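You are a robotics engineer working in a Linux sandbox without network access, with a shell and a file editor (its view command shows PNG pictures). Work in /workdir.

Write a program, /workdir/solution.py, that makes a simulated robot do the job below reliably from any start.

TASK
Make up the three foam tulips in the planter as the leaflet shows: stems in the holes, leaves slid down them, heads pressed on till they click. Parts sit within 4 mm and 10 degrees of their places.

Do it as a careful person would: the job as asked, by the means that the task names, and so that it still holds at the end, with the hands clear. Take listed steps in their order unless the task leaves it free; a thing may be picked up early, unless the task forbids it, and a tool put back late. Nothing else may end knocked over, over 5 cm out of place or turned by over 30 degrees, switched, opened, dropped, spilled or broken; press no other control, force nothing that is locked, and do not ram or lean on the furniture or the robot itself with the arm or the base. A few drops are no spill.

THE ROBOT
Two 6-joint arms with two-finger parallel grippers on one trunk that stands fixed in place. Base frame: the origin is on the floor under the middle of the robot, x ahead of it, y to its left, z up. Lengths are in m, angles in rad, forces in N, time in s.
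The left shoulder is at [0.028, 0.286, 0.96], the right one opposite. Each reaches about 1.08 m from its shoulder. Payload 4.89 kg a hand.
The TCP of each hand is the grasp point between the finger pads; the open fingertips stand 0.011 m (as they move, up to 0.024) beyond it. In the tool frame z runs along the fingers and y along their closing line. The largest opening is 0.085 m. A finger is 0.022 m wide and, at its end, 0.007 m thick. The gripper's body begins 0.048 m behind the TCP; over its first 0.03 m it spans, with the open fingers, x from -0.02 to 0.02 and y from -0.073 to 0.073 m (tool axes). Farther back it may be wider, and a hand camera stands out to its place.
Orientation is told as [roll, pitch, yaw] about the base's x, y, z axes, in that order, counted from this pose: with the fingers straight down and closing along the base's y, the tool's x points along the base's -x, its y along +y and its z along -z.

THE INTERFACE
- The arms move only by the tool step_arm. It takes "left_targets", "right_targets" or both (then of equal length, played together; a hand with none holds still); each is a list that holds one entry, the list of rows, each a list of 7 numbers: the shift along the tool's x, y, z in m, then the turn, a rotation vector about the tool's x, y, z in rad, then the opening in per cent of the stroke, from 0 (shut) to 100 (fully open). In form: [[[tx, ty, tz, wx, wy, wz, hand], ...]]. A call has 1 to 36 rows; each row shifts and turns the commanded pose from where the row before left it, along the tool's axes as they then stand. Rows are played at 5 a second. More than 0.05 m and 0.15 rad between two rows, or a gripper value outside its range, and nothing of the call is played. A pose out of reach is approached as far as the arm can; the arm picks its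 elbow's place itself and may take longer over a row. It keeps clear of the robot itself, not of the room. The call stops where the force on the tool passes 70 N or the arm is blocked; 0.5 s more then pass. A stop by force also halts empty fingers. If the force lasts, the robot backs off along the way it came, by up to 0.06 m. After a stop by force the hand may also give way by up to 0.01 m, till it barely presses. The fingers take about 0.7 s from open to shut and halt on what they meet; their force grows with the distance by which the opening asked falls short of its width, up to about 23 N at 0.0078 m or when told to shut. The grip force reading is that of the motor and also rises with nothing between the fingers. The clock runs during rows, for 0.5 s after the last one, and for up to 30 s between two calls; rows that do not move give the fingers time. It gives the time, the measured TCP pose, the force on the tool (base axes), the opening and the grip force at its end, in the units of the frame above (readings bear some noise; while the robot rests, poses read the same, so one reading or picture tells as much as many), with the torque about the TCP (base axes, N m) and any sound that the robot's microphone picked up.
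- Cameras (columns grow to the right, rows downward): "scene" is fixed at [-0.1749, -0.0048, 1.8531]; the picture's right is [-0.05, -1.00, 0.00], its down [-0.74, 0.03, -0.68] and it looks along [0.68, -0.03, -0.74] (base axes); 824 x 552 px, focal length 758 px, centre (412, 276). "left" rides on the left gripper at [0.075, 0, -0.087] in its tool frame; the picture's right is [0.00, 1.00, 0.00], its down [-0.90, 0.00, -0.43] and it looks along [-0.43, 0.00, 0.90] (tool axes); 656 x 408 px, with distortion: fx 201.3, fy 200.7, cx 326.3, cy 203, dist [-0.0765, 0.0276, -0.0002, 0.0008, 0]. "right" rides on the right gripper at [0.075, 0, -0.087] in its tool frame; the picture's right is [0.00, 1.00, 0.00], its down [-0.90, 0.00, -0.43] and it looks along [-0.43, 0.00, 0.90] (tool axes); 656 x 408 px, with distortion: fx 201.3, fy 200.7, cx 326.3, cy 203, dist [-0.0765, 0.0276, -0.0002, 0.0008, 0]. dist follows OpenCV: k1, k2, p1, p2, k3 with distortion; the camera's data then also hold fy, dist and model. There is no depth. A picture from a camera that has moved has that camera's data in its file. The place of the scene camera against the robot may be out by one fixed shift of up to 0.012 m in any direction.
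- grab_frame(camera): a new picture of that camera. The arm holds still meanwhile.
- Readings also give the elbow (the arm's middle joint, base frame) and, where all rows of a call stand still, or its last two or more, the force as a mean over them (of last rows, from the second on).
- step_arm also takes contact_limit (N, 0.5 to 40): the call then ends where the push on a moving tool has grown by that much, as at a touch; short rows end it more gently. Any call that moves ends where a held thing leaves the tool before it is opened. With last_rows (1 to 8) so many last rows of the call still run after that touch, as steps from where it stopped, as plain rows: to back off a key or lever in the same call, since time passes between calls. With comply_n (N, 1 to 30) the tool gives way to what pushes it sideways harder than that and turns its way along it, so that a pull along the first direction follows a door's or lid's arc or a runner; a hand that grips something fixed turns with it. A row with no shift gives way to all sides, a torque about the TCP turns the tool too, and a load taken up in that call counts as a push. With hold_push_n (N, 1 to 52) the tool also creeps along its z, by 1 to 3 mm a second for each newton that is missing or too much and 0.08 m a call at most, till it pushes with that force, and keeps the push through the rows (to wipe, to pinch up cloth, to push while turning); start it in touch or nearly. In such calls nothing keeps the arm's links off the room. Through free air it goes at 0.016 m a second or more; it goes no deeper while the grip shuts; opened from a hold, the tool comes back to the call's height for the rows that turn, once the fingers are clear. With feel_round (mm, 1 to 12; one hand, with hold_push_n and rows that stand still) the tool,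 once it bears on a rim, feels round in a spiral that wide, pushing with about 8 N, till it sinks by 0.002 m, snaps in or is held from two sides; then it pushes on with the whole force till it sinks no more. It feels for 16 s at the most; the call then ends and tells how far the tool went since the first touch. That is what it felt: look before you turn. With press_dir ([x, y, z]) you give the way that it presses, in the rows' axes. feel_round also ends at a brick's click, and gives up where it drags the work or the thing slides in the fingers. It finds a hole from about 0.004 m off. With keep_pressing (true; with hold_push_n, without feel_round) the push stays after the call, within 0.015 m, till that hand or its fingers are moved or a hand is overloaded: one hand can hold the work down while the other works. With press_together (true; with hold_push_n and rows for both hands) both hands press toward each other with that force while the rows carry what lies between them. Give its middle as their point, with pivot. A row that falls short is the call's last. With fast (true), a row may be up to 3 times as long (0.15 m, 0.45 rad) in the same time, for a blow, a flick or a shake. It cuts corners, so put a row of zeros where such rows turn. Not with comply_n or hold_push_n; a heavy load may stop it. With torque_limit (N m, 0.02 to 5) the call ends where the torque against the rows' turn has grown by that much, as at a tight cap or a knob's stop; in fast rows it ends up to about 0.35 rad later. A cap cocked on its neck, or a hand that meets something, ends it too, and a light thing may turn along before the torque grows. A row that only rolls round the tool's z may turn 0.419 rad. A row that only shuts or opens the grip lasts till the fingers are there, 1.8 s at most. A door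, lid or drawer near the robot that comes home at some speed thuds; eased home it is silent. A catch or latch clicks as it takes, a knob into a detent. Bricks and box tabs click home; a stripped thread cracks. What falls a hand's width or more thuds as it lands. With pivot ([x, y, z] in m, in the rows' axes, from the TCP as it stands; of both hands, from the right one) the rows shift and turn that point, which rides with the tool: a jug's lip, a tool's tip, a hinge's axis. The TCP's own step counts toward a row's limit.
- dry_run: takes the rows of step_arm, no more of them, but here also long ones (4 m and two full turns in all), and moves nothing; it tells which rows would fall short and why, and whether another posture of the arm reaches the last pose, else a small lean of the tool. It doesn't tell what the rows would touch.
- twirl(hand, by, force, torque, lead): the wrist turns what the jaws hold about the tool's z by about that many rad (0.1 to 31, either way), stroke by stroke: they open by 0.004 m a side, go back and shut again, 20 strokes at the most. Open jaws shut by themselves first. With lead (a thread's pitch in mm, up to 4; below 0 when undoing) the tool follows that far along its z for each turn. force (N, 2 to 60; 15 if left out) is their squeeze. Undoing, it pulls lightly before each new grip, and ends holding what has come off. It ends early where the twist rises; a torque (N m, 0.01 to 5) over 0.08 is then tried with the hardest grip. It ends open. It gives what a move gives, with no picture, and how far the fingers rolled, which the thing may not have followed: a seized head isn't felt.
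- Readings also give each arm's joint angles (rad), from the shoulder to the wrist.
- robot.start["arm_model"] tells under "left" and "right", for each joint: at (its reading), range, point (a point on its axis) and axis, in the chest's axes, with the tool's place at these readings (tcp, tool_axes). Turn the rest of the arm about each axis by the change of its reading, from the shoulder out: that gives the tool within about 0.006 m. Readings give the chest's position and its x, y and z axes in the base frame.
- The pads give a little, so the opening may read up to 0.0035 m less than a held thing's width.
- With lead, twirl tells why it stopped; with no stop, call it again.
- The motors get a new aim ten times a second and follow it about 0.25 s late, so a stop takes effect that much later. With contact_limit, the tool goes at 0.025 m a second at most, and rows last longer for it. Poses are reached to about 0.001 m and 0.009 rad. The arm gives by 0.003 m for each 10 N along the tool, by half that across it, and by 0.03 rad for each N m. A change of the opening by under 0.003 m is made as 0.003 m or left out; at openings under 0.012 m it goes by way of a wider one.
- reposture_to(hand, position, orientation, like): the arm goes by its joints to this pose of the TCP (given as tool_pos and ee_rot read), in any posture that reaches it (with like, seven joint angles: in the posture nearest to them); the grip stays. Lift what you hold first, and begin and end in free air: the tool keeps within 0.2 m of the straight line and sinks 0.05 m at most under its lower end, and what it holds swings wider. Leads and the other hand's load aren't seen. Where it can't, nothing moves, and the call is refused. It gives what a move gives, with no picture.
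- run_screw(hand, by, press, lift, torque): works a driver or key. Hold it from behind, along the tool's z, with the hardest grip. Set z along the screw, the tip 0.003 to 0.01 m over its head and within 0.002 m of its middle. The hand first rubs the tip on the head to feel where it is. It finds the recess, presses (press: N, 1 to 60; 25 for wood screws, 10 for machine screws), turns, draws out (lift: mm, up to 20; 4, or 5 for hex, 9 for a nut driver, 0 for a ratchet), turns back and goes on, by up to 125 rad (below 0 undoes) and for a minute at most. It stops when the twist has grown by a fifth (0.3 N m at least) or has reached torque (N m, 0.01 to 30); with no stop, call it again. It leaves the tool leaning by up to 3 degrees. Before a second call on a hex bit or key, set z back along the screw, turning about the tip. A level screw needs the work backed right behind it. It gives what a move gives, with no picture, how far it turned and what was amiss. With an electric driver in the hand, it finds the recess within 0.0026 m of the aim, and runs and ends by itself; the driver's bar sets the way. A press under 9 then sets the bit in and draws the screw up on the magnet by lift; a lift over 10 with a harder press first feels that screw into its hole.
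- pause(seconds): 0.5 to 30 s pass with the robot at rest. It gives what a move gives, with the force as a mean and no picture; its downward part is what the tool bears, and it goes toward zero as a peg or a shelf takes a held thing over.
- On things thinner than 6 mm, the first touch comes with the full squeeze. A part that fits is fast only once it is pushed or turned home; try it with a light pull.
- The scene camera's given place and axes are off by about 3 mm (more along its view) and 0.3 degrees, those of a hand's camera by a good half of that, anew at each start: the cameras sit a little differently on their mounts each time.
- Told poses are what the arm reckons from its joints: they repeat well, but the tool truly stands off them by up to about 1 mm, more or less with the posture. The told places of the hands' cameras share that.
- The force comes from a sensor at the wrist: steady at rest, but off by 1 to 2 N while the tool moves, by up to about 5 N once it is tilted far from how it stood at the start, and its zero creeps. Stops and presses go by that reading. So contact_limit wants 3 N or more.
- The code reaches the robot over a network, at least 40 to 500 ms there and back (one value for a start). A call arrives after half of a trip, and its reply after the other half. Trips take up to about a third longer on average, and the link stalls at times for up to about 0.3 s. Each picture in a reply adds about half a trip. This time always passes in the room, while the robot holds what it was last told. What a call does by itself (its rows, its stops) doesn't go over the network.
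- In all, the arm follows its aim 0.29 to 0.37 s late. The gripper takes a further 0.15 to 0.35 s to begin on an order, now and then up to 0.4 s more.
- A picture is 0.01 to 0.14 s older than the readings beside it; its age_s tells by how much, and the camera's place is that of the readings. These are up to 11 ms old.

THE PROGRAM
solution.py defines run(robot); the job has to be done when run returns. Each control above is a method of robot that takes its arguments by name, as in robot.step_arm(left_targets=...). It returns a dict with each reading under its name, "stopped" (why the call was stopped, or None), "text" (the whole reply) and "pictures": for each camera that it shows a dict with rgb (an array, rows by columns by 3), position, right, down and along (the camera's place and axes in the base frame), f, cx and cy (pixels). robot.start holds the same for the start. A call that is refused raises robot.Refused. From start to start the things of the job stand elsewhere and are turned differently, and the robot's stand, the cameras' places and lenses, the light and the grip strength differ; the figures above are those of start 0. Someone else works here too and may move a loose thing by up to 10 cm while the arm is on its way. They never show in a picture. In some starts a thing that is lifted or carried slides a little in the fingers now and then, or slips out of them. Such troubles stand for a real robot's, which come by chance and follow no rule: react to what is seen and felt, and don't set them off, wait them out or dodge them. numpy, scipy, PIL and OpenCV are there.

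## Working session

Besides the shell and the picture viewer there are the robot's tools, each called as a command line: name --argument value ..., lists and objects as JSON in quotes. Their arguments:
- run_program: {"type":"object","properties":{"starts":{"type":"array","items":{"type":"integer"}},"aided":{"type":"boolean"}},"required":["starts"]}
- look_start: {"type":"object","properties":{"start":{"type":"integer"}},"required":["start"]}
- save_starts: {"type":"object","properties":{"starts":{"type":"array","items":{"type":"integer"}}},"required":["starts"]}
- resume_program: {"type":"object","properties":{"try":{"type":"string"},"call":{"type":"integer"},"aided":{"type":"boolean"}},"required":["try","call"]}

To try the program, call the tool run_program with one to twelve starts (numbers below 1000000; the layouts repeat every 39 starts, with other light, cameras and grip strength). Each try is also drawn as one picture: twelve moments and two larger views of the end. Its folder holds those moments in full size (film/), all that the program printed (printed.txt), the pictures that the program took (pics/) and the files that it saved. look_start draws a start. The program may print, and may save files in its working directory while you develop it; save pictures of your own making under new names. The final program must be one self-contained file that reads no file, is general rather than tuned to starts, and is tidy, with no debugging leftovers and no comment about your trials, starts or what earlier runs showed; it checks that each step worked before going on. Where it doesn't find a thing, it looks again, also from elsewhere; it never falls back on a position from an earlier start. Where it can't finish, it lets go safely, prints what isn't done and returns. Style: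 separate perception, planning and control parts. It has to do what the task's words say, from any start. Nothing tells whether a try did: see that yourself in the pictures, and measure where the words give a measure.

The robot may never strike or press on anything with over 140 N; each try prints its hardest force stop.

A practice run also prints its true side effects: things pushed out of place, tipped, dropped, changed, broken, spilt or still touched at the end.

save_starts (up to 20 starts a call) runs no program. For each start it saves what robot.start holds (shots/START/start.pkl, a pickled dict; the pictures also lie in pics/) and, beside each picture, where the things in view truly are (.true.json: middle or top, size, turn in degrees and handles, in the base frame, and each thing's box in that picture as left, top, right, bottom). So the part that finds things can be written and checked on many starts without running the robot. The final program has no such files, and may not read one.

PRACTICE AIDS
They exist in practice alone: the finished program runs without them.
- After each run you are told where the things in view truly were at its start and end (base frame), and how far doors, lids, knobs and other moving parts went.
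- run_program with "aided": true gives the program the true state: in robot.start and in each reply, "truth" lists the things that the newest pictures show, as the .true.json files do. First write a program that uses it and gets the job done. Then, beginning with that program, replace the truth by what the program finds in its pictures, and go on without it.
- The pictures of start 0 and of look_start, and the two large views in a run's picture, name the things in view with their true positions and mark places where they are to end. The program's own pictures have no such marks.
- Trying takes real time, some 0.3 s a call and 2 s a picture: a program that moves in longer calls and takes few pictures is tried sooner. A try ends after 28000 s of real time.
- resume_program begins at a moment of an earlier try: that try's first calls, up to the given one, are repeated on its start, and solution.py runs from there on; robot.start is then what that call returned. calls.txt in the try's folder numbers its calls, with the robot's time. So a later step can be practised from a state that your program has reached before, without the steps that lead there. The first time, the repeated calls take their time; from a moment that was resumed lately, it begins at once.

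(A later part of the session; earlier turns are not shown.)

```bash
cd /workdir && cat src/1_geometry.py src/2_kit.py
```

```text
"""Make up three foam tulips in their planter, as the leaflet shows.

The parts of this file, in order: geometry, the kit and the hand, perception,
planning, control, and the job that ties them together. Poses are 4x4 matrices
in the base frame and may be stacked; lengths are in m and angles in rad.
"""
import contextlib
import functools
import itertools
import operator
from dataclasses import dataclass

import cv2
import numpy as np
from scipy.optimize import least_squares
from scipy.spatial import ConvexHull, cKDTree
from scipy.spatial.transform import Rotation

# =============================================================================
# Geometry
# =============================================================================

MM = 0.001
DEG = np.pi / 180
X, Y, Z = np.eye(3)
inv = np.linalg.inv
norm = functools.partial(np.linalg.norm, axis=-1)
first = operator.itemgetter(0)


def pose(position=(0, 0, 0), turn=(0, 0, 0)):
    """The pose with this position and rotation vector."""
    position, turn = np.broadcast_arrays(np.asarray(position, float), np.asarray(turn, float))
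    stack = position.shape[:-1]
    out = np.zeros(stack + (4, 4))
    out[..., :3, :3] = Rotation.from_rotvec(turn.reshape(-1, 3).copy()).as_matrix().reshape(stack + (3, 3))
    out[..., :3, 3] = position
    out[..., 3, 3] = 1
    return out


def rise(height):
    return pose(np.multiply.outer(height, Z))


def spin(angle):
    return pose(turn=np.multiply.outer(angle, Z))


def lean(angle):
    return pose(turn=np.multiply.outer(angle, Y))


def origin(place):
    return place[..., :3, 3]


def axis(place):
    return place[..., :3, 2]


def heading(place):
    return np.arctan2(place[..., 1, 0], place[..., 0, 0])


def tilt(place):
    return np.arccos(np.clip(place[..., 2, 2], -1, 1))


def turn_of(place):
    """The rotation vector of a pose."""
    vectors = Rotation.from_matrix(place[..., :3, :3].reshape(-1, 3, 3)).as_rotvec()
    return vectors.reshape(place.shape[:-2] + (3,))


def at(position, place):
    """A pose turned like `place` that stands at `position`."""
    return pose(position - origin(place)) @ place


def apply(place, points):
    return points @ np.swapaxes(place[..., :3, :3], -1, -2) + place[..., None, :3, 3]


def wrap(angle, period=2 * np.pi):
    return (angle + period / 2) % period - period / 2


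def ramp(value, low, high):
    """0 at `low`, rising evenly to 1 at `high`."""
    return np.clip((value - low) / (high - low), 0, 1)


def between(start, end, count):
    """`count` poses on the straight way from `start` to `end`, the last one being `end`."""
    share = np.arange(1, count + 1)[:, None] / count
    step = inv(start) @ end
    return start @ pose(share * origin(step), share * turn_of(step))


def paced(path, step, turn, eased=False):
    """Poses along a path, its first left out, at most `step` and `turn` apart. Eased, they crowd at both ends."""
    moves = inv(path[:-1]) @ path[1:]
    times = np.append(0, np.cumsum(np.maximum(norm(origin(moves)) / step, norm(turn_of(moves)) / turn) + 1e-9))
    marks = np.linspace(0, 1, int(times[-1] * (1.5 if eased else 1)) + 2)[1:]
    marks = times[-1] * (marks ** 2 * (3 - 2 * marks) if eased else marks)
    index = np.searchsorted(times, marks).clip(1, len(moves)) - 1
    share = ((marks - times[index]) / np.diff(times)[index])[:, None]
    return path[index] @ pose(share * origin(moves[index]), share * turn_of(moves[index]))


class Shape:
    """A rigid body made of convex pieces, each given as (colour, corner points in mm)."""

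    def __init__(self, pieces, spacing=5 * MM):
        self.colours = np.array([colour for colour, _ in pieces])
        self.corners = [np.asarray(corners, float) * MM for _, corners in pieces]
        self.hulls = [ConvexHull(corners) for corners in self.corners]
        faces = [np.unique(hull.equations.round(5), axis=0) for hull in self.hulls]
        self.faces = np.vstack(faces)
        self.first_face = np.cumsum([0] + [len(f) for f in faces[:-1]])
        self.spacing = spacing
        every = np.vstack(self.corners)
        self.middle = (every.min(0) + every.max(0)) / 2
        self.radius = norm(every - self.middle).max()

    def cloud(self):
        """Points spread over the surface."""
        points = []
        for hull in self.hulls:
            for triangle in hull.points[hull.simplices]:
                steps = int(1.5 * norm(triangle - np.roll(triangle, 1, 0)).max() / self.spacing) + 1
                i, j = np.triu_indices(steps + 1)
                points.append(np.column_stack([i, j - i, steps - j]) / steps @ triangle)
        points = np.vstack(points)
        points = points[np.argsort(-norm(points - self.middle))]
        return points[np.unique(np.round(points / self.spacing), axis=0, return_index=True)[1]]

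    def distance(self, points):
        """How far points lie outside the body at least (negative inside)."""
        heights = self.faces[:, :3] @ points.T + self.faces[:, 3:]
        return np.min([part.max(0) for part in np.split(heights, self.first_face[1:])], axis=0)

    def hits(self, start, rays):
        """At what multiple of each ray it enters each piece (inf where it misses)."""
        slope = rays @ self.faces[:, :3].T
        crossing = -(self.faces[:, :3] @ start + self.faces[:, 3]) / np.where(slope == 0, 1e-12, slope)
        enter = np.maximum.reduceat(np.where(slope < 0, crossing, 0), self.first_face, axis=1)
        leave = np.minimum.reduceat(np.where(slope < 0, np.inf, crossing), self.first_face, axis=1)
        return np.where(enter < leave, enter, np.inf)


def box(xs, ys, zs):
    return np.array(list(itertools.product(xs, ys, zs)), float)


def lathe(profile, centre=(0, 0), sides=16):
    """The corners of a round body with the profile [(radius, height), ...]."""
    angles = np.arange(sides) * 2 * np.pi / sides
    return np.array([(centre[0] + r * np.cos(a), centre[1] + r * np.sin(a), z) for r, z in profile for a in angles])


def rounded_box(length, width, corner, zs):
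    return np.vstack([lathe([(corner, z) for z in zs], (sx * (length / 2 - corner), sy * (width / 2 - corner)))
                      for sx in (-1, 1) for sy in (-1, 1)])


def prism(outline_yz, half_width):
    return np.array([(x, y, z) for x in (-half_width, half_width) for y, z in outline_yz], float)


@dataclass(eq=False)
class Thing:
    name: str
    shape: Shape
    place: np.ndarray

    @property
    def middle(self):
        return apply(self.place, self.shape.middle[None])[0]

    @property
    def cloud(self):
        return apply(self.place, self.shape.cloud)


# =============================================================================
# The kit and the hand. A thing's frame stands at the middle of its foot, z up.
# =============================================================================

TABLE_TOP = 0.72
TABLE_SIZE = (0.94, 0.44)
RACK_HEIGHT = 32 * MM
SOIL_HEIGHT = 56 * MM
HOLE_SPACING = 50 * MM
HOLE_DEPTHS = (48 * MM, 28 * MM, 48 * MM)
STEM_LENGTH = 140 * MM
HEAD_HEIGHT = 59 * MM
HEAD_SOCKET = 14 * MM

BLADE = np.array([  # rows of one edge, the midrib and the other edge, from the root to the tip
    [(7.4, 0.5, 12.6), (8.0, 0, 12.6), (7.2, -0.5, 12.6)],
    [(6.5, 5.4, 22.2), (8.8, 0, 21.8), (5.7, -5.0, 22.3)],
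    [(6.9, 8.0, 32.0), (10.6, 0, 31.1), (6.6, -7.8, 32.1)],
    [(8.4, 9.4, 42.0), (13.3, 0, 40.3), (9.1, -9.6, 41.7)],
    [(11.3, 9.7, 52.1), (17.0, 0, 49.6), (13.3, -10.4, 51.2)],
    [(14.8, 9.1, 60.0), (20.5, 0, 57.0), (17.6, -10.2, 58.5)],
    [(19.5, 7.5, 67.5), (24.7, 0, 64.4), (22.6, -8.9, 65.6)],
    [(24.2, 5.2, 72.6), (28.2, 0, 69.9), (26.8, -6.5, 70.8)],
    [(30.5, 0.4, 74.7), (31.1, 0, 74.3), (30.7, -0.5, 74.6)]])
BLOOM = [(6.5, 13), (10.1, 15.5), (14.7, 20.5), (17.1, 27), (17.3, 35), (16.5, 44), (14, 53), (11, 58.5)]

PARTS = {
    'stem': Shape([('green', lathe([(2.4, 0), (3, 1), (3, 126)])),
                   ('pale', lathe([(3, 126), (3, 135.5), (2.3, 138.5), (0.9, 140)]))], 4 * MM),
    'leaf': Shape([('green', lathe([(6.9, 0), (6.9, 25.5)]))]
                  + [('green', BLADE[i:i + 2].reshape(-1, 3) * (side, side, 1))
                     for side in (1, -1) for i in range(len(BLADE) - 1)], 4 * MM),
    **{colour: Shape([('green', lathe([(6.2, 0), (6.2, 14)])), (colour, lathe(BLOOM))])
       for colour in ('pink', 'yellow', 'white')}}
HEADS = ('pink', 'yellow', 'white')


def squashed(shape, direction, width):
    """A soft shape as it looks when it is squeezed to `width` along a direction."""
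    give = max(0, 1 - width / np.ptp(np.vstack(shape.corners) @ direction))
    return Shape([(colour, (corners - give * np.outer((corners - shape.middle) @ direction, direction)) / MM)
                  for colour, corners in zip(shape.colours, shape.corners)])


TABLE = Shape([('table', box((-470, 470), (-220, 220), (-20, 0)))])
PLANTER = Shape([('cream', rounded_box(164, 74, 6, (0, 58)))], 7 * MM)
SOIL = Shape([('soil', rounded_box(155, 65, 4, (56.5, 57)))])
RACK = Shape([('wood', box((-84, 84), (-28, 28), (0, 32)))], 7 * MM)
BOARD = Shape([('wood', box((-84, 84), (-35, 35), (0, 10)))]
              + [('wood', box((x - 3, x + 3), (-3, 3), (10, 26))) for x in (-56, 0, 56)], 7 * MM)
LEAFLET = Shape([('cream', prism([(0, 0), (153, 265), (193, 0)], 210))], 12 * MM)

# What the leaflet shows. The planter's x runs from left to right as seen from its printed side,
# its holes are counted that way, and turns are counted from it.
STEPS = [(name, hole) for name in ('stem', 'leaf') for hole in (0, 2, 1)] + [('pink', 0), ('white', 2), ('yellow', 1)]
LEAF_TURN = 64 * DEG

STROKE = 85 * MM
PAD_LENGTH = 37.5 * MM
DOWN = lean(np.pi)


def fingertip(gap):
    """How far the fingertips stand beyond the TCP at this opening."""
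    swing = np.arcsin(gap / (2 * 57.5 * MM) - np.sin(5.7 * DEG))
    return 11 * MM + 57.5 * MM * (np.cos(swing) - np.cos(39.8 * DEG))


def gripper(gap):
    """The hand's shape in the tool frame at this opening."""
    return _gripper(round(gap / MM))


@functools.cache
def _gripper(gap):
    inner, tip = gap / 2, fingertip(gap * MM) / MM
    finger = [prism([(inner, tip), (inner + 7, tip), (inner + 9, tip - 38), (inner, tip - 38)], 11),
              prism([(inner + 7, tip - 17), (inner + 13, tip - 22), (inner + 32, tip - 48), (inner + 30, tip - 56),
                     (inner + 4, tip - 50), (inner + 4, tip - 38)], 13.5),
              prism([(inner + 4, tip - 41), (inner + 12, tip - 37), (inner + 20, tip - 44), (21, -81), (7, -75)], 19.5),
              prism([(inner + 32, tip - 47), (inner + 19, tip - 52), (30, -88), (62 + inner * 0.27, -63 - inner * 0.4),
                     (58, -58 - inner * 0.8)], 13.5)]
    body = [prism([(-13, -70), (13, -70), (38, -80), (38, -100), (-38, -100), (-38, -80)], 30),
            prism([(-14, -50), (14, -50), (20, -75), (-20, -75)], 18),
            lathe([(44, -100), (44, -250)], sides=8),
            box((-64, -30), (-24, 24), (-145, -88))]
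    camera = [box((40, 80), (-8, 8), (-128, -102)), box((62, 102), (-15, 15), (-120, -82))]
    return Shape([('hand', piece * (1, side, 1)) for piece in finger for side in (1, -1)]
                 + [('hand', piece) for piece in body + camera], 12 * MM)
```

```bash
cd /workdir && cat src/3_perception.py
```

```text
# =============================================================================
# Perception
# =============================================================================

def band(value, low, high, soft):
    return ramp(value, low - soft, low) * ramp(value, high + soft, high)


# How well a pixel fits each colour, from 0 to 1. `red` and `blue` are the logarithms of R/G and B/G
# less those of the table top, and `light` is the brightness over that of the table top.
COLOURS = {
    'table': lambda red, blue, light: ramp(red - blue, 0.1, 0.04) * ramp(blue, -0.15, -0.08) * ramp(light, 0.35, 0.5),
    'soil': lambda red, blue, light: band(red, -0.14, 0.04, 0.07) * band(blue, -0.8, -0.48, 0.15),
    'green': lambda red, blue, light: ramp(red, -0.1, -0.2) * ramp(blue, -0.15, -0.35),
    'wood': lambda red, blue, light: band(red, 0.22, 0.55, 0.07) * band(blue, -0.6, -0.22, 0.07),
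    'pink': lambda red, blue, light: ramp(red, 0.12, 0.2) * ramp(blue + 0.2 * red, -0.15, -0.08),
    'yellow': lambda red, blue, light: ramp(red, 0.02, 0.15) * ramp(blue, -0.6, -0.9),
    'white': lambda red, blue, light: (band(red, 0.04, 0.15, 0.06) * band(blue, -0.32, -0.1, 0.06)
                                       * ramp(light, 0.2, 0.35)),
    'pale': lambda red, blue, light: (band(red, -0.07, 0.08, 0.06) * band(blue, -0.4, -0.14, 0.08)
                                      * ramp(light, 0.25, 0.5)),
}
LIGHT_COLOURS = ('table', 'white', 'pale')
CROSS = cv2.getStructuringElement(cv2.MORPH_CROSS, (3, 3))


class Camera:
    """What is learnt of one camera: how it truly sits on its mount, and its colour cast."""

    def __init__(self):
        self.seat = np.eye(4)
        self.cast = np.array([-0.05, 0.05])


class View:
    """One picture, freed of lens distortion. `own` lists what rides with the camera: the hand and its load."""

    def __init__(self, picture, camera, own=()):
        self.camera, self.own = camera, own
        self.told = told_pose(picture)
        self.focal = np.array([picture['f'], picture.get('fy', picture['f'])])
        self.centre = np.array([picture['cx'], picture['cy']])
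        self.rgb = np.asarray(picture['rgb'], np.float32)
        self.size = self.rgb.shape[1::-1]
        self.inside = np.ones(self.rgb.shape[:2], np.float32)
        if picture.get('dist') is not None:
            lens = np.array([[self.focal[0], 0, self.centre[0]], [0, self.focal[1], self.centre[1]], [0, 0, 1]])
            maps = cv2.initUndistortRectifyMap(lens, np.asarray(picture['dist'], float), None, lens, self.size,
                                               cv2.CV_32FC1)
            self.rgb = cv2.remap(self.rgb, *maps, cv2.INTER_CUBIC).clip(0, 255)
            self.inside = cv2.remap(self.inside, *maps, cv2.INTER_NEAREST)
        smooth = cv2.GaussianBlur(self.rgb, (0, 0), 0.6) + 6
        self.chroma = np.log(smooth[..., ::2] / smooth[..., 1:2])
        self.light = smooth.max(-1) / np.percentile(smooth[..., 1], 75)
        self.glare = ramp(smooth[..., 1], 238, 254)
        self.colour_maps = {}

    @property
    def place(self):
        return self.told @ self.camera.seat

    def project(self, points):
        """The pixels of points in the base frame; those behind the camera land far outside."""
        place = self.place
        local = (points - origin(place)) @ place[:3, :3]
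        return local[..., :2] / np.maximum(local[..., 2:], 3 * MM) * self.focal + self.centre

    def rays(self, pixels):
        flat = (pixels - self.centre) / self.focal
        return np.concatenate([flat, np.ones_like(flat[..., :1])], -1) @ self.place[:3, :3].T

    def colour(self, name):
        key = (name, *self.camera.cast)
        if key not in self.colour_maps:
            red, blue = np.moveaxis(self.chroma - self.camera.cast.astype(np.float32), -1, 0)
            fits = COLOURS[name](red, blue, self.light)
            if name in LIGHT_COLOURS:
                fits += (0.5 - fits) * self.glare
            self.colour_maps[key] = fits * self.inside
        return self.colour_maps[key]

    def cover(self, things):
        """1 where these things show in the picture, with a small margin."""
        mask = np.zeros(self.size[::-1], np.uint8)
        for thing in things:
            for corners in thing.shape.corners:
                points = apply(thing.place, corners)
                if ((points - origin(self.place)) @ axis(self.place)).max() > 25 * MM:
                    pixels = self.project(points).clip(-2e4, 2e4).round().astype(np.int32)
                    cv2.fillConvexPoly(mask, cv2.convexHull(pixels), 1)
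        return cv2.dilate(mask, np.ones((3, 3))).astype(np.float32)

    def clear(self):
        """1 where the picture shows the room and not the own hand."""
        return self.inside * (1 - self.cover(self.own))

    def hides(self, points, things):
        """Which of the points lie behind the own hand or one of the things."""
        eye = origin(self.place)
        rays = points - eye
        hidden = np.zeros(len(points), bool)
        for thing in [*things, *self.own]:
            nearest = np.clip(rays @ (thing.middle - eye) / (rays * rays).sum(1), 0, 1)[:, None] * rays + eye
            if len(points) and norm(nearest - thing.middle).min() < thing.shape.radius:
                local = inv(thing.place)
                hits = thing.shape.hits(apply(local, eye[None])[0], rays @ local[:3, :3].T)
                hidden |= ((hits > 0) & (hits < 0.995)).any(1)
        return hidden


def told_pose(picture):
    place = pose(picture['position'])
    place[:3, :3] = np.column_stack([picture['right'], picture['down'], picture['along']])
    return place


def sample(image, pixels):
    """The image's values at a 2-D array of pixels; 0 outside."""
    return cv2.remap(image, pixels.clip(-1e4, 1e4).astype(np.float32), None, cv2.INTER_LINEAR)


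# --- Large things, found on maps of a level plane ------------------------------------------------

class Grid:
    """A level grid of points about a pose, onto which pictures are laid."""

    def __init__(self, place, reach, cell):
        self.place, self.cell = place, cell
        self.half = round(reach / cell)
        steps = np.arange(-self.half, self.half + 1) * cell
        self.points = apply(place, np.stack([*np.meshgrid(steps, steps), np.zeros((len(steps),) * 2)], -1))

    def votes(self, views, colour, ignore=()):
        """For each view and cell: 1 if it has the colour, -1 if not, 0 if it is not seen."""
        votes = []
        for view in views:
            seen = view.clear * (1 - view.cover(ignore))
            votes.append(sample((2 * view.colour(colour) - 1) * seen, view.project(self.points)))
        return np.array(votes)

    def best_rectangle(self, evidence, size, border, turns):
        """The pose of the rectangle with most evidence in it and least around it, and its score."""
        inner, outer = [tuple(2 * round((side / 2 + more) / self.cell) + 1 for side in size) for more in (0, border)]
        best = (-np.inf, None)
        for turn in turns:
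            matrix = cv2.getRotationMatrix2D((self.half, self.half), turn / DEG, 1)
            turned = cv2.warpAffine(evidence, matrix, evidence.shape)
            within, total = [cv2.boxFilter(turned, -1, k, normalize=False, borderType=cv2.BORDER_CONSTANT)
                             for k in (inner, outer)]
            _, score, _, cell = cv2.minMaxLoc((2 * within - total) / np.prod(outer))
            if score > best[0]:
                best = (score, self.place @ spin(turn) @ pose([*(np.array(cell) - self.half) * self.cell, 0]))
        return best[1], best[0]


def find_planter(views, near, reach, ignore=()):
    """The planter's pose but for a half turn, from its soil, or None."""
    grid = Grid(pose([*near[:2], TABLE_TOP + SOIL_HEIGHT]), reach, 3 * MM)
    votes = grid.votes(views, 'soil', ignore)
    evidence = (votes.sum(0) / np.maximum(np.abs(votes).sum(0), min(len(views), 2)) + 0.6).astype(np.float32)
    place, score = grid.best_rectangle(evidence, (0.155, 0.065), 12 * MM, np.arange(0, 180, 3) * DEG)
    return (rise(-SOIL_HEIGHT) @ place, score)


def learn_cast(views, middle, reach):
    """Takes each camera's colour cast from the table top, the bluest wide surface about `middle`."""
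    grid = Grid(pose([*middle[:2], TABLE_TOP]), reach, 4 * MM)
    for camera in {view.camera for view in views}:
        found = []
        for view in (view for view in views if view.camera is camera):
            pixels = view.project(grid.points)
            usable = sample(view.clear * band(view.light, 0.6, 3, 0.01) * (1 - view.glare), pixels) > 0.99
            found.append(sample(cv2.blur(view.chroma, (3, 3)), pixels)[usable])
        found = np.vstack(found)
        if len(found) > 1500:
            blueness = found[:, 1] - found[:, 0]
            camera.cast = np.median(found[(blueness > np.percentile(blueness, 65)) & (found[:, 1] > -0.1)], axis=0)


def find_table(views, planter):
    """The pose of the table top, with y toward the wall behind it."""
    grid = Grid(pose([*origin(planter)[:2], TABLE_TOP]), 0.9, 6 * MM)
    votes = grid.votes(views, 'table')
    evidence = np.where(votes > 0, votes, 0.4 * votes).sum(0).clip(-0.5, 1)
    place, score = grid.best_rectangle(evidence, TABLE_SIZE, 50 * MM, np.arange(0, 180, 1) * DEG)
    return (place if place[:3, 1] @ origin(place) > 0 else place @ spin(np.pi)), score


def find_leaflet(views, table):
    """The leaflet's pose: it stands along the wall, where its panel best covers the table."""
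    across, up = np.meshgrid(np.arange(-0.24, 0.241, 0.008), np.arange(-0.024, 0.12, 0.008))
    panel = (np.abs(across) < 0.21) & (up > 0)
    probes = np.stack([across, np.where(up > 0, up / 2, up), np.maximum(up, 0) * 0.866], -1).reshape(-1, 3)
    shifts = np.array([(x, y, 0) for x in np.arange(-0.26, 0.26, 0.005) for y in np.arange(-0.06, 0.07, 0.005)])
    score = 0
    for view in views:
        seen = sample((view.colour('table') - 0.5) * view.clear, view.project(apply(table @ pose(shifts), probes)))
        score = score + seen @ np.where(panel.ravel(), -1, 1)
    return table @ pose(shifts[np.argmax(score)])


def find_holders(views, table, ignore):
    """The stem rack and the boards."""
    holders = []
    rack, board = ('rack', RACK, (0.168, 0.056), RACK_HEIGHT), ('board', BOARD, (0.168, 0.07), 10 * MM)
    for name, shape, size, height in (rack, board, board):
        grid = Grid(table @ rise(height), 0.52, 3 * MM)
        votes = grid.votes(views, 'wood', [*ignore, *holders])
        evidence = (votes.sum(0) / np.maximum(np.abs(votes).sum(0), 1) + 0.3).astype(np.float32)
        place, score = grid.best_rectangle(evidence, size, 6 * MM, np.arange(0, 180, 2) * DEG)
        holders.append(Thing(name, shape, rise(-height) @ place))
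    return holders


# --- Exact poses, from outlines ------------------------------------------------------------------

def outline(view, shape, place, others):
    """Points on the shape's visible colour borders, their outward normals in the picture and their colours."""
    points, normals, pieces = [], [], []
    for piece, corners in enumerate(shape.corners):
        corners = apply(place, corners)
        pixels = view.project(corners).clip(-2e3, 2e3)
        ring = cv2.convexHull(pixels.astype(np.float32), returnPoints=False).ravel()
        ring = np.append(ring, ring[0])
        sides = np.diff(pixels[ring], axis=0)
        lengths = np.append(0, np.cumsum(norm(sides)))
        marks = np.arange(0.7, lengths[-1], 1.5 + lengths[-1] / 150)
        side = sides[np.searchsorted(lengths, marks) - 1]
        points.append(np.column_stack([np.interp(marks, lengths, corners[ring, k]) for k in range(3)]))
        normals.append(side[:, ::-1] * (1, -1) / norm(side)[:, None])
        pieces.append(np.full(len(marks), piece))
    points, normals, pieces = map(np.concatenate, (points, normals, pieces))
    pixels, local, colours = view.project(points), inv(place), shape.colours[pieces]
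    eye = apply(local, origin(view.place)[None])[0]
    keep = ((pixels > 4) & (pixels < np.subtract(view.size, 5))).all(1)
    for offset in (-0.3, 0.8):
        hits = shape.hits(eye, view.rays(pixels + offset * normals) @ local[:3, :3].T)
        same = np.isfinite(hits.min(1)) & (shape.colours[hits.argmin(1)] == colours)
        keep &= same if offset < 0 else ~same
    keep[keep] = ~view.hides(points[keep], others)
    return points[keep], normals[keep], colours[keep]


def find_edges(view, pixels, normals, colours, reach):
    """For each outline point, how far along its normal the picture's edge lies, and how sure that is."""
    steps = np.arange(-2 * reach - 6, 2 * reach + 7) / 2
    lines = pixels[:, None] + steps[:, None] * normals[:, None]
    rgb = sample(view.rgb, lines)
    own = np.zeros(lines.shape[:2], np.float32)
    for colour in set(colours):
        own[colours == colour] = sample(view.colour(colour), lines[colours == colour])

    def shifted(values, by):
        return values[:, 6 + by:values.shape[1] - 6 + by]

    before, slope, after = [norm(shifted(rgb, k + 1) - shifted(rgb, k - 1)) for k in (-1, 0, 1)]
    within = np.maximum(shifted(own, -2), np.maximum(shifted(own, -3), shifted(own, -4)))
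    beyond = (shifted(own, 3) + shifted(own, 5)) / 2
    contrast = slope / (shifted(rgb, 0).mean(-1) + 30)
    sure = contrast / (contrast + 0.06) * (0.15 + 0.85 * within) * (1 - 0.75 * beyond)
    sure *= (slope >= before) & (slope > after)
    best = np.arange(len(pixels)), np.argmax(sure / (1 + (steps[6:-6] / reach) ** 2), axis=1)
    bend = np.maximum(2 * slope - before - after, 1e-6)[best]
    return steps[6:-6][best[1]] + np.clip((after - before)[best] / (4 * bend), -0.3, 0.3), sure[best]


def fit(shape, place, views, freedom, frame=None, others=(), reach=6):
    """Moves a pose till the shape's outline lies on the pictures' edges.

    `freedom` holds how far it may plausibly shift along and turn about the axes of `frame`, and `reach`
    how many pixels it may be out. Returns the pose and the share of its outline that was found.
    """
    frame = pose(origin(place)) if frame is None else frame
    freedom, change = np.asarray(freedom, float), np.zeros(6)
    for slack in (reach, reach * 0.7, max(reach / 3, 3), 3, 2, 2):
        now = frame @ pose(change[:3], change[3:]) @ inv(frame) @ place
        matrix, vector = np.eye(6), -change / freedom
        found, total = 0, 0
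        for view in views:
            points, normals, colours = outline(view, shape, now, others)
            if len(points) < 6:
                continue
            pixels = view.project(points)
            miss, sure = find_edges(view, pixels, normals, colours, int(np.ceil(slack)))
            moves = [np.broadcast_to(a, points.shape) for a in frame[:3, :3].T]
            moves += [np.cross(a, points - origin(frame)) for a in frame[:3, :3].T]
            slopes = np.column_stack([((view.project(points + 1e-5 * move) - pixels) * normals).sum(1) * 1e5
< truncated lines 289-306 >
...L_HEIGHT])


def find_hole(view, mouth, others):
    """The middle of the dark spot of an empty hole near the pose `mouth`, or None."""
    grid = Grid(mouth @ rise(-2 * MM), 12 * MM, 0.3 * MM)
    pixels = view.project(grid.points)
    if sample(view.clear, pixels).min() < 0.5 or view.hides(origin(mouth @ rise(4 * MM))[None], others)[0]:
        return None
    green = sample(view.rgb[..., 1], pixels)
    dark = 1 - green / max(np.median(green), 1)
    smooth = cv2.GaussianBlur(dark, (0, 0), 5)
    _, depth, _, cell = cv2.minMaxLoc(smooth)
    spot = grid.points[cell[::-1]]
    for _ in range(3):
        weight = ramp(dark, 0.4 * depth, 0.8 * depth) * (norm(grid.points - spot) < 5.5 * MM)
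        spot = np.tensordot(weight, grid.points, 2) / weight.sum() if weight.any() else spot
    radius = np.sqrt(weight.sum() / np.pi) * grid.cell
    return spot if depth > 0.3 and 2 * MM < radius < 5 * MM and norm(spot - origin(mouth)) < 9 * MM else None


def fit_planter(views, planter, others):
    return fit(SOIL, planter, views, [8 * MM, 8 * MM, 1e-5, 1e-5, 1e-5, 0.1], others=others)


def calibrate(views, planter, marks):
    """Finds how a hand's camera sits from marks on the planter, and returns the planter's pose.

    `marks` holds (view, point in the planter's frame, pixel where it shows).
    """
    camera = views[0].camera
    spread = np.array([2 * MM] * 3 + [0.2 * DEG] * 3 + [20 * MM, 20 * MM, 0.5 * MM, 0.1])

    def unpack(values):
        values = values * spread
        camera.seat = pose(values[:3], values[3:6])
        return planter @ pose(values[6:9], values[9] * Z)

    def misfit(values):
        place = unpack(values)
        return np.concatenate([(view.project(apply(place, point[None])[0]) - pixel) / 0.3
                               for view, point, pixel in marks] + [values])

    return unpack(least_squares(misfit, np.zeros(10), loss='soft_l1').x)


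def hole_marks(views, planter, others):
    """Where each hole shows: by its dark spot, or by the soil's outline once a stem stands in the planter."""
    marks = []
    for view in views:
        here, quality = fit_planter([view], planter, others)
        for hole in range(3):
            if any(other.name == 'stem' for other in others):
                spot = origin(hole_pose(here @ rise(-2 * MM), hole)) if quality > 0.6 else None
            else:
                spot = find_hole(view, hole_pose(here, hole), others)
            if spot is not None:
                marks.append((view, origin(hole_pose(rise(-2 * MM), hole)), view.project(spot)))
    return marks


def print_on_side(views, planter, others):
    """How much red print shows on the planter's front side, or None if no view shows that side well."""
    along, up = np.meshgrid(np.arange(-0.065, 0.065, 0.001), np.arange(0.012, 0.048, 0.001))
    side = apply(planter, np.stack([along, np.full_like(along, -0.0375), up], -1))
    best, amount = 500, None
    for view in views:
        pixels = view.project(side)
        seen = sample(view.clear * (1 - view.cover(others)), pixels) > 0.99
        corners = pixels[[0, 0, -1, -1], [0, -1, -1, 0]].astype(np.float32)
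        area = cv2.contourArea(corners) * seen.mean()
        if (origin(view.place) - side[0, 0]) @ planter[:3, 1] < 0 and seen.mean() > 0.4 and area > best:
            red = sample(view.chroma[..., 0], pixels)
            best, amount = area, np.percentile((red - cv2.blur(red, (21, 1)))[seen], 92)
    return amount


# --- Loose parts ---------------------------------------------------------------------------------

@functools.cache
def probes(shape):
    """Points spread through a part's body, by colour."""
    rng = np.random.default_rng(0)
    found = {}
    for colour in dict.fromkeys(shape.colours):
        hulls = [hull for hull, own in zip(shape.hulls, shape.colours) if own == colour]
        areas = np.array([hull.area for hull in hulls])
        points = []
        for hull in rng.choice(hulls, 400, p=areas / areas.sum()):
            corners = hull.points[rng.choice(len(hull.points), 3, replace=False)]
            points.append(0.85 * rng.dirichlet([0.5] * 3) @ corners + 0.15 * hull.points.mean(0))
        points, chosen = np.array(points), [0]
        while len(chosen) < 6 + 30 * areas.sum() / sum(hull.area for hull in shape.hulls):
            chosen.append(np.argmax(norm(points[:, None] - points[chosen]).min(1)))
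        found[colour] = points[chosen]
    return found


class Search:
    """Looks for one kind of part in a set of views, leaving aside what the `known` things explain."""

    def __init__(self, shape, views, known, table):
        self.shape, self.views, self.table = shape, views, table
        self.rng = np.random.default_rng(0)
        self.probes = probes(shape)
        self.main = max(self.probes, key=lambda colour: len(self.probes[colour]))
        self.leave_aside(known)

    def leave_aside(self, known):
        self.maps = [self._evidence(view, known) for view in self.views]

    def _evidence(self, view, known):
        """For each colour a map: above 0 where the part may show, below 0 where it cannot, else 0."""
        alike = [thing for thing in known if {'cream', self.main} & set(thing.shape.colours)]
        telling = view.clear * (1 - view.cover(alike))
        if self.main != 'green':
            telling *= cv2.erode(view.cover([self.table]), np.ones((7, 7)))
        bare = 1 - view.cover(known)
        maps = {}
        for colour in self.probes:
            # A small piece may be hidden by the main one, whose colour is thus no evidence against it.
            fits = 2 * np.maximum(cv2.dilate(view.colour(colour), CROSS), 0.5 * view.colour(self.main)) - 1
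            maps[colour] = fits * telling * np.where(fits > 0, 1, bare)
        return maps

    def votes(self, places):
        """The evidence at each probe in each view, as an array of poses by views by probes."""
        return np.concatenate([np.stack([sample(maps[colour], view.project(apply(places, points)))
                                         for view, maps in zip(self.views, self.maps)], 1)
                               for colour, points in self.probes.items()], 2)

    def score(self, places):
        return self.votes(places).mean(2).sum(1)

    def support(self, place):
        """The share of the evidence that speaks for a pose."""
        votes = self.votes(place[None])
        return votes.clip(0).sum() / (np.abs(votes).sum() + 5)

    def guesses(self, turns, heights):
        """Poses with these turns and heights of the lowest point, each put under a pixel of the part's colour."""
        points = self.probes[self.main]
        seeds = [(origin(view.place), view.rays(np.argwhere(maps[self.main] > 0.4)[:, ::-1]))
                 for view, maps in zip(self.views, self.maps)]
        eyes = np.concatenate([np.tile(eye, (len(rays), 1)) for eye, rays in seeds])
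        rays = np.concatenate([rays for _, rays in seeds])
        eyes, rays = eyes[rays[:, 2] < -0.2], rays[rays[:, 2] < -0.2]
        if not len(rays):
            return turns[:0]
        pick = self.rng.choice(len(rays), len(turns))
        probe = np.einsum('nij,nj->ni', turns[:, :3, :3], self.rng.choice(points, len(turns)))
        foot = heights - (turns[:, 2, :3] @ np.vstack(self.shape.corners).T).min(1)
        hit = eyes[pick] + rays[pick] * ((foot + probe[:, 2] - eyes[pick, 2]) / rays[pick, 2])[:, None]
        return pose(hit - probe) @ turns

    def improve(self, places, freedom):
        """Shakes each pose about its middle, ever more gently, keeping what scores better."""
        middle = pose(self.shape.middle)
        for scale in (1, 1, 0.7, 0.5, 0.35, 0.25):
            change = self.rng.normal(size=(len(places), 40, 6)) * freedom * scale
            change[:, 0] = 0
            centres = pose(origin(places @ middle))[:, None]
            tries = centres @ pose(change[..., :3], change[..., 3:]) @ inv(centres) @ places[:, None]
            scores = self.score(tries.reshape(-1, 4, 4)).reshape(len(places), -1)
            places = tries[np.arange(len(places)), scores.argmax(1)]
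        return places, scores.max(1)

    def candidates(self, allowed):
        """The best poses, standing or lying, whose middles pass the test `allowed`."""
        count, rng, found = 12000, self.rng, []
        yaws, rolls = spin(rng.uniform(0, 2 * np.pi, count)), spin(rng.normal(90, 35, count) * DEG)
        leans = lean(rng.normal(88, rng.choice([12, 12, 25], count)) * DEG)
        perches = rng.exponential(8 * MM, count) + rng.choice([0, 0, 0, 0, RACK_HEIGHT - 4 * MM], count)
        for turns, heights, freedom in ((yaws, rng.uniform(0, 12 * MM, count), [3 * MM] * 3 + [0, 0, 0.3]),
                                        (yaws @ leans @ rolls, perches, [3 * MM] * 3 + [0.15] * 3)):
            places = self.guesses(turns, TABLE_TOP + heights)
            places = places[allowed(origin(places @ pose(self.shape.middle)))]
            if len(places):
                places = places[np.argsort(-self.score(places))]
                places, scores = self.improve(self._spread(places[:600], 12 * MM, 30), np.array(freedom))
                found += list(self._spread(places[np.argsort(-scores)], 25 * MM, 4))
        return found

    def _spread(self, places, apart, most):
        feet, kept = origin(places), []
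        for i, foot in enumerate(feet):
            if len(kept) < most and all(norm(foot - feet[k]) > apart for k in kept):
                kept.append(i)
        return places[kept]


def settle(shape, place, views, others):
    """The exact pose of a loose part that is near `place`, and the share of its outline found."""
    if tilt(place) > 12 * DEG:
        frame = pose(origin(place @ pose(shape.middle)))
        place, quality = fit(shape, place, views, [8 * MM, 8 * MM, 4 * MM, 0.2, 0.2, 0.3], frame, others)
        if tilt(place) > 20 * DEG:
            return place, quality
    upright = at(origin(place), spin(heading(place)))
    return fit(shape, upright, views, [8 * MM, 8 * MM, 4 * MM, 1 * DEG, 1 * DEG, 0.3], others=others)


def fit_loose(view, part, others):
    """The pose of a loose part from a close view of where it was, and the share of its outline found."""
    turn = 8 * DEG if part.name == 'leaf' or tilt(part.place) > 25 * DEG else 1e-5
    freedom = [4 * MM, 4 * MM, 0.5 * MM, 1 * DEG, 1 * DEG, turn]
    return fit(part.shape, part.place, [view], freedom, pose(part.middle), others, reach=8)


def is_possible(part, others):
    """Whether a part rests on something and lies within nothing."""
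    cloud = part.cloud
    gaps = {other: other.shape.distance(apply(inv(other.place), cloud)) for other in others}
    borne = any(gap.min() < 4 * MM for other, gap in gaps.items() if other.name not in PARTS)
    within = any((gap < (2 if other.name in PARTS else -1) * MM).mean() > 0.3 for other, gap in gaps.items())
    lowest = cloud[:, 2].min() - TABLE_TOP
    return lowest > -5 * MM and (lowest < 5 * MM or borne) and not within


def find_parts(name, views, known, table, allowed, most):
    """Up to `most` parts of one kind on the table, leaving aside the `known` things. Doubtful ones come last."""
    shape, found, fits = PARTS[name], [], []
    search = Search(shape, views, known, table)
    for least in (0.6, 0.6, 0.6, 0.5, 0.38):
        if len(found) < most:
            fits += [settle(shape, place, views, known + found)
                     for place in search.candidates(allowed) if search.support(place) > 0.5]
        while len(found) < most:
            fits = [entry for entry in fits if is_possible(Thing(name, shape, entry[0]), known + found)]
            ratings = [quality * search.support(place) for place, quality in fits]
            if max(ratings, default=0) < least:
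                break
            found.append(Thing(name, shape, fits[np.argmax(ratings)][0]))
            log('  cand', name, least, max(ratings), found[-1]) #DEBUG
            search.leave_aside(known + found)
    return found


def presence(view, thing, others):
    """The share of a thing that shows in its own colours where it is believed to be; None if it is hardly in view."""
    colours, points = list(probes(thing.shape)), max(probes(thing.shape).values(), key=len)
    if thing.shape is PLANTER:
        colours, points = ['soil'], SOIL.cloud[::12] * (0.9, 0.8, 1)
    points = apply(thing.place, points)
    pixels = view.project(points)[None]
    seen = (sample(view.clear, pixels)[0] > 0.99) & (norm(points - origin(view.place)) < 0.45)
    seen[seen] = ~view.hides(points[seen], others)
    if seen.mean() < 0.3:
        return None
    fits = cv2.dilate(np.max([view.colour(colour) for colour in colours], axis=0), np.ones((5, 5)))
    return (sample(fits, pixels)[0][seen] > 0.5).mean()


# --- Parts in the hand and in the planter --------------------------------------------------------

def fit_held(view, part, gap, downs):
    """The pose of a part in the fingers, and the share of its outline found.

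    One picture says little of how far away the part is, so that is kept unless it fits better
    slid along one of the directions `downs`. How far a stem has slid does not show and has to be felt.
    """
    shape, tool = part.shape, view.own[0].place
    if part.name == 'stem':
        pivot = part.place @ rise(apply(inv(part.place), origin(tool)[None])[0, 2])
        freedom = [0.4 * MM, 0.4 * MM, 0.1 * MM, 1.5 * DEG, 1.5 * DEG, 1e-5]
        return fit(shape, part.place, [view], freedom, pivot, reach=8)
    if part.name in HEADS:
        shape = squashed(shape, tool[:3, 1] @ part.place[:3, :3], gap + 0.5 * MM)
    freedom, fits = [2 * MM, 2 * MM, 0.1 * MM] + [4 * DEG if part.name == 'leaf' else 1 * DEG] * 3, []
    for slide in [0 * Z] + [length * MM * down for down in downs for length in range(-9, 25, 3) if length]:
        start = pose(slide) @ part.place
        sight = Rotation.align_vectors([origin(start) - origin(view.place)], [Z])[0].as_rotvec()
        place, quality = fit(shape, start, [view], freedom, pose(origin(start), sight), reach=8)
        fits.append((quality - norm(origin(place) - origin(start)) / (18 * MM) - 0.055 * slide.any(), place, quality))
    return max(fits, key=first)[1:]


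def fit_planted(views, part, mouth, others):
    """The pose of a part in the planter: a stem leans a little in its hole, and a leaf turns and slides on it."""
    if part.name != 'leaf':
        freedom = [0.5 * MM, 0.5 * MM, 0.4 * MM, 2 * DEG, 2 * DEG, 1e-5]
        return fit(part.shape, part.place, views, freedom, mouth @ rise(-18 * MM), others, reach=8)
    freedom, best = [0.7 * MM, 0.7 * MM, 2 * MM, 1 * DEG, 1 * DEG, 10 * DEG], (None, -1)
    for turn in np.array([0, -12, 12, -25, 25, -40, 40, -55, 55, -72, 72, 90]) * DEG:
        if best[1] < 0.78:
            best = max(best, fit(part.shape, part.place @ spin(turn), views, freedom, mouth, others, reach=8),
                       key=lambda entry: entry[1])
    return best
```

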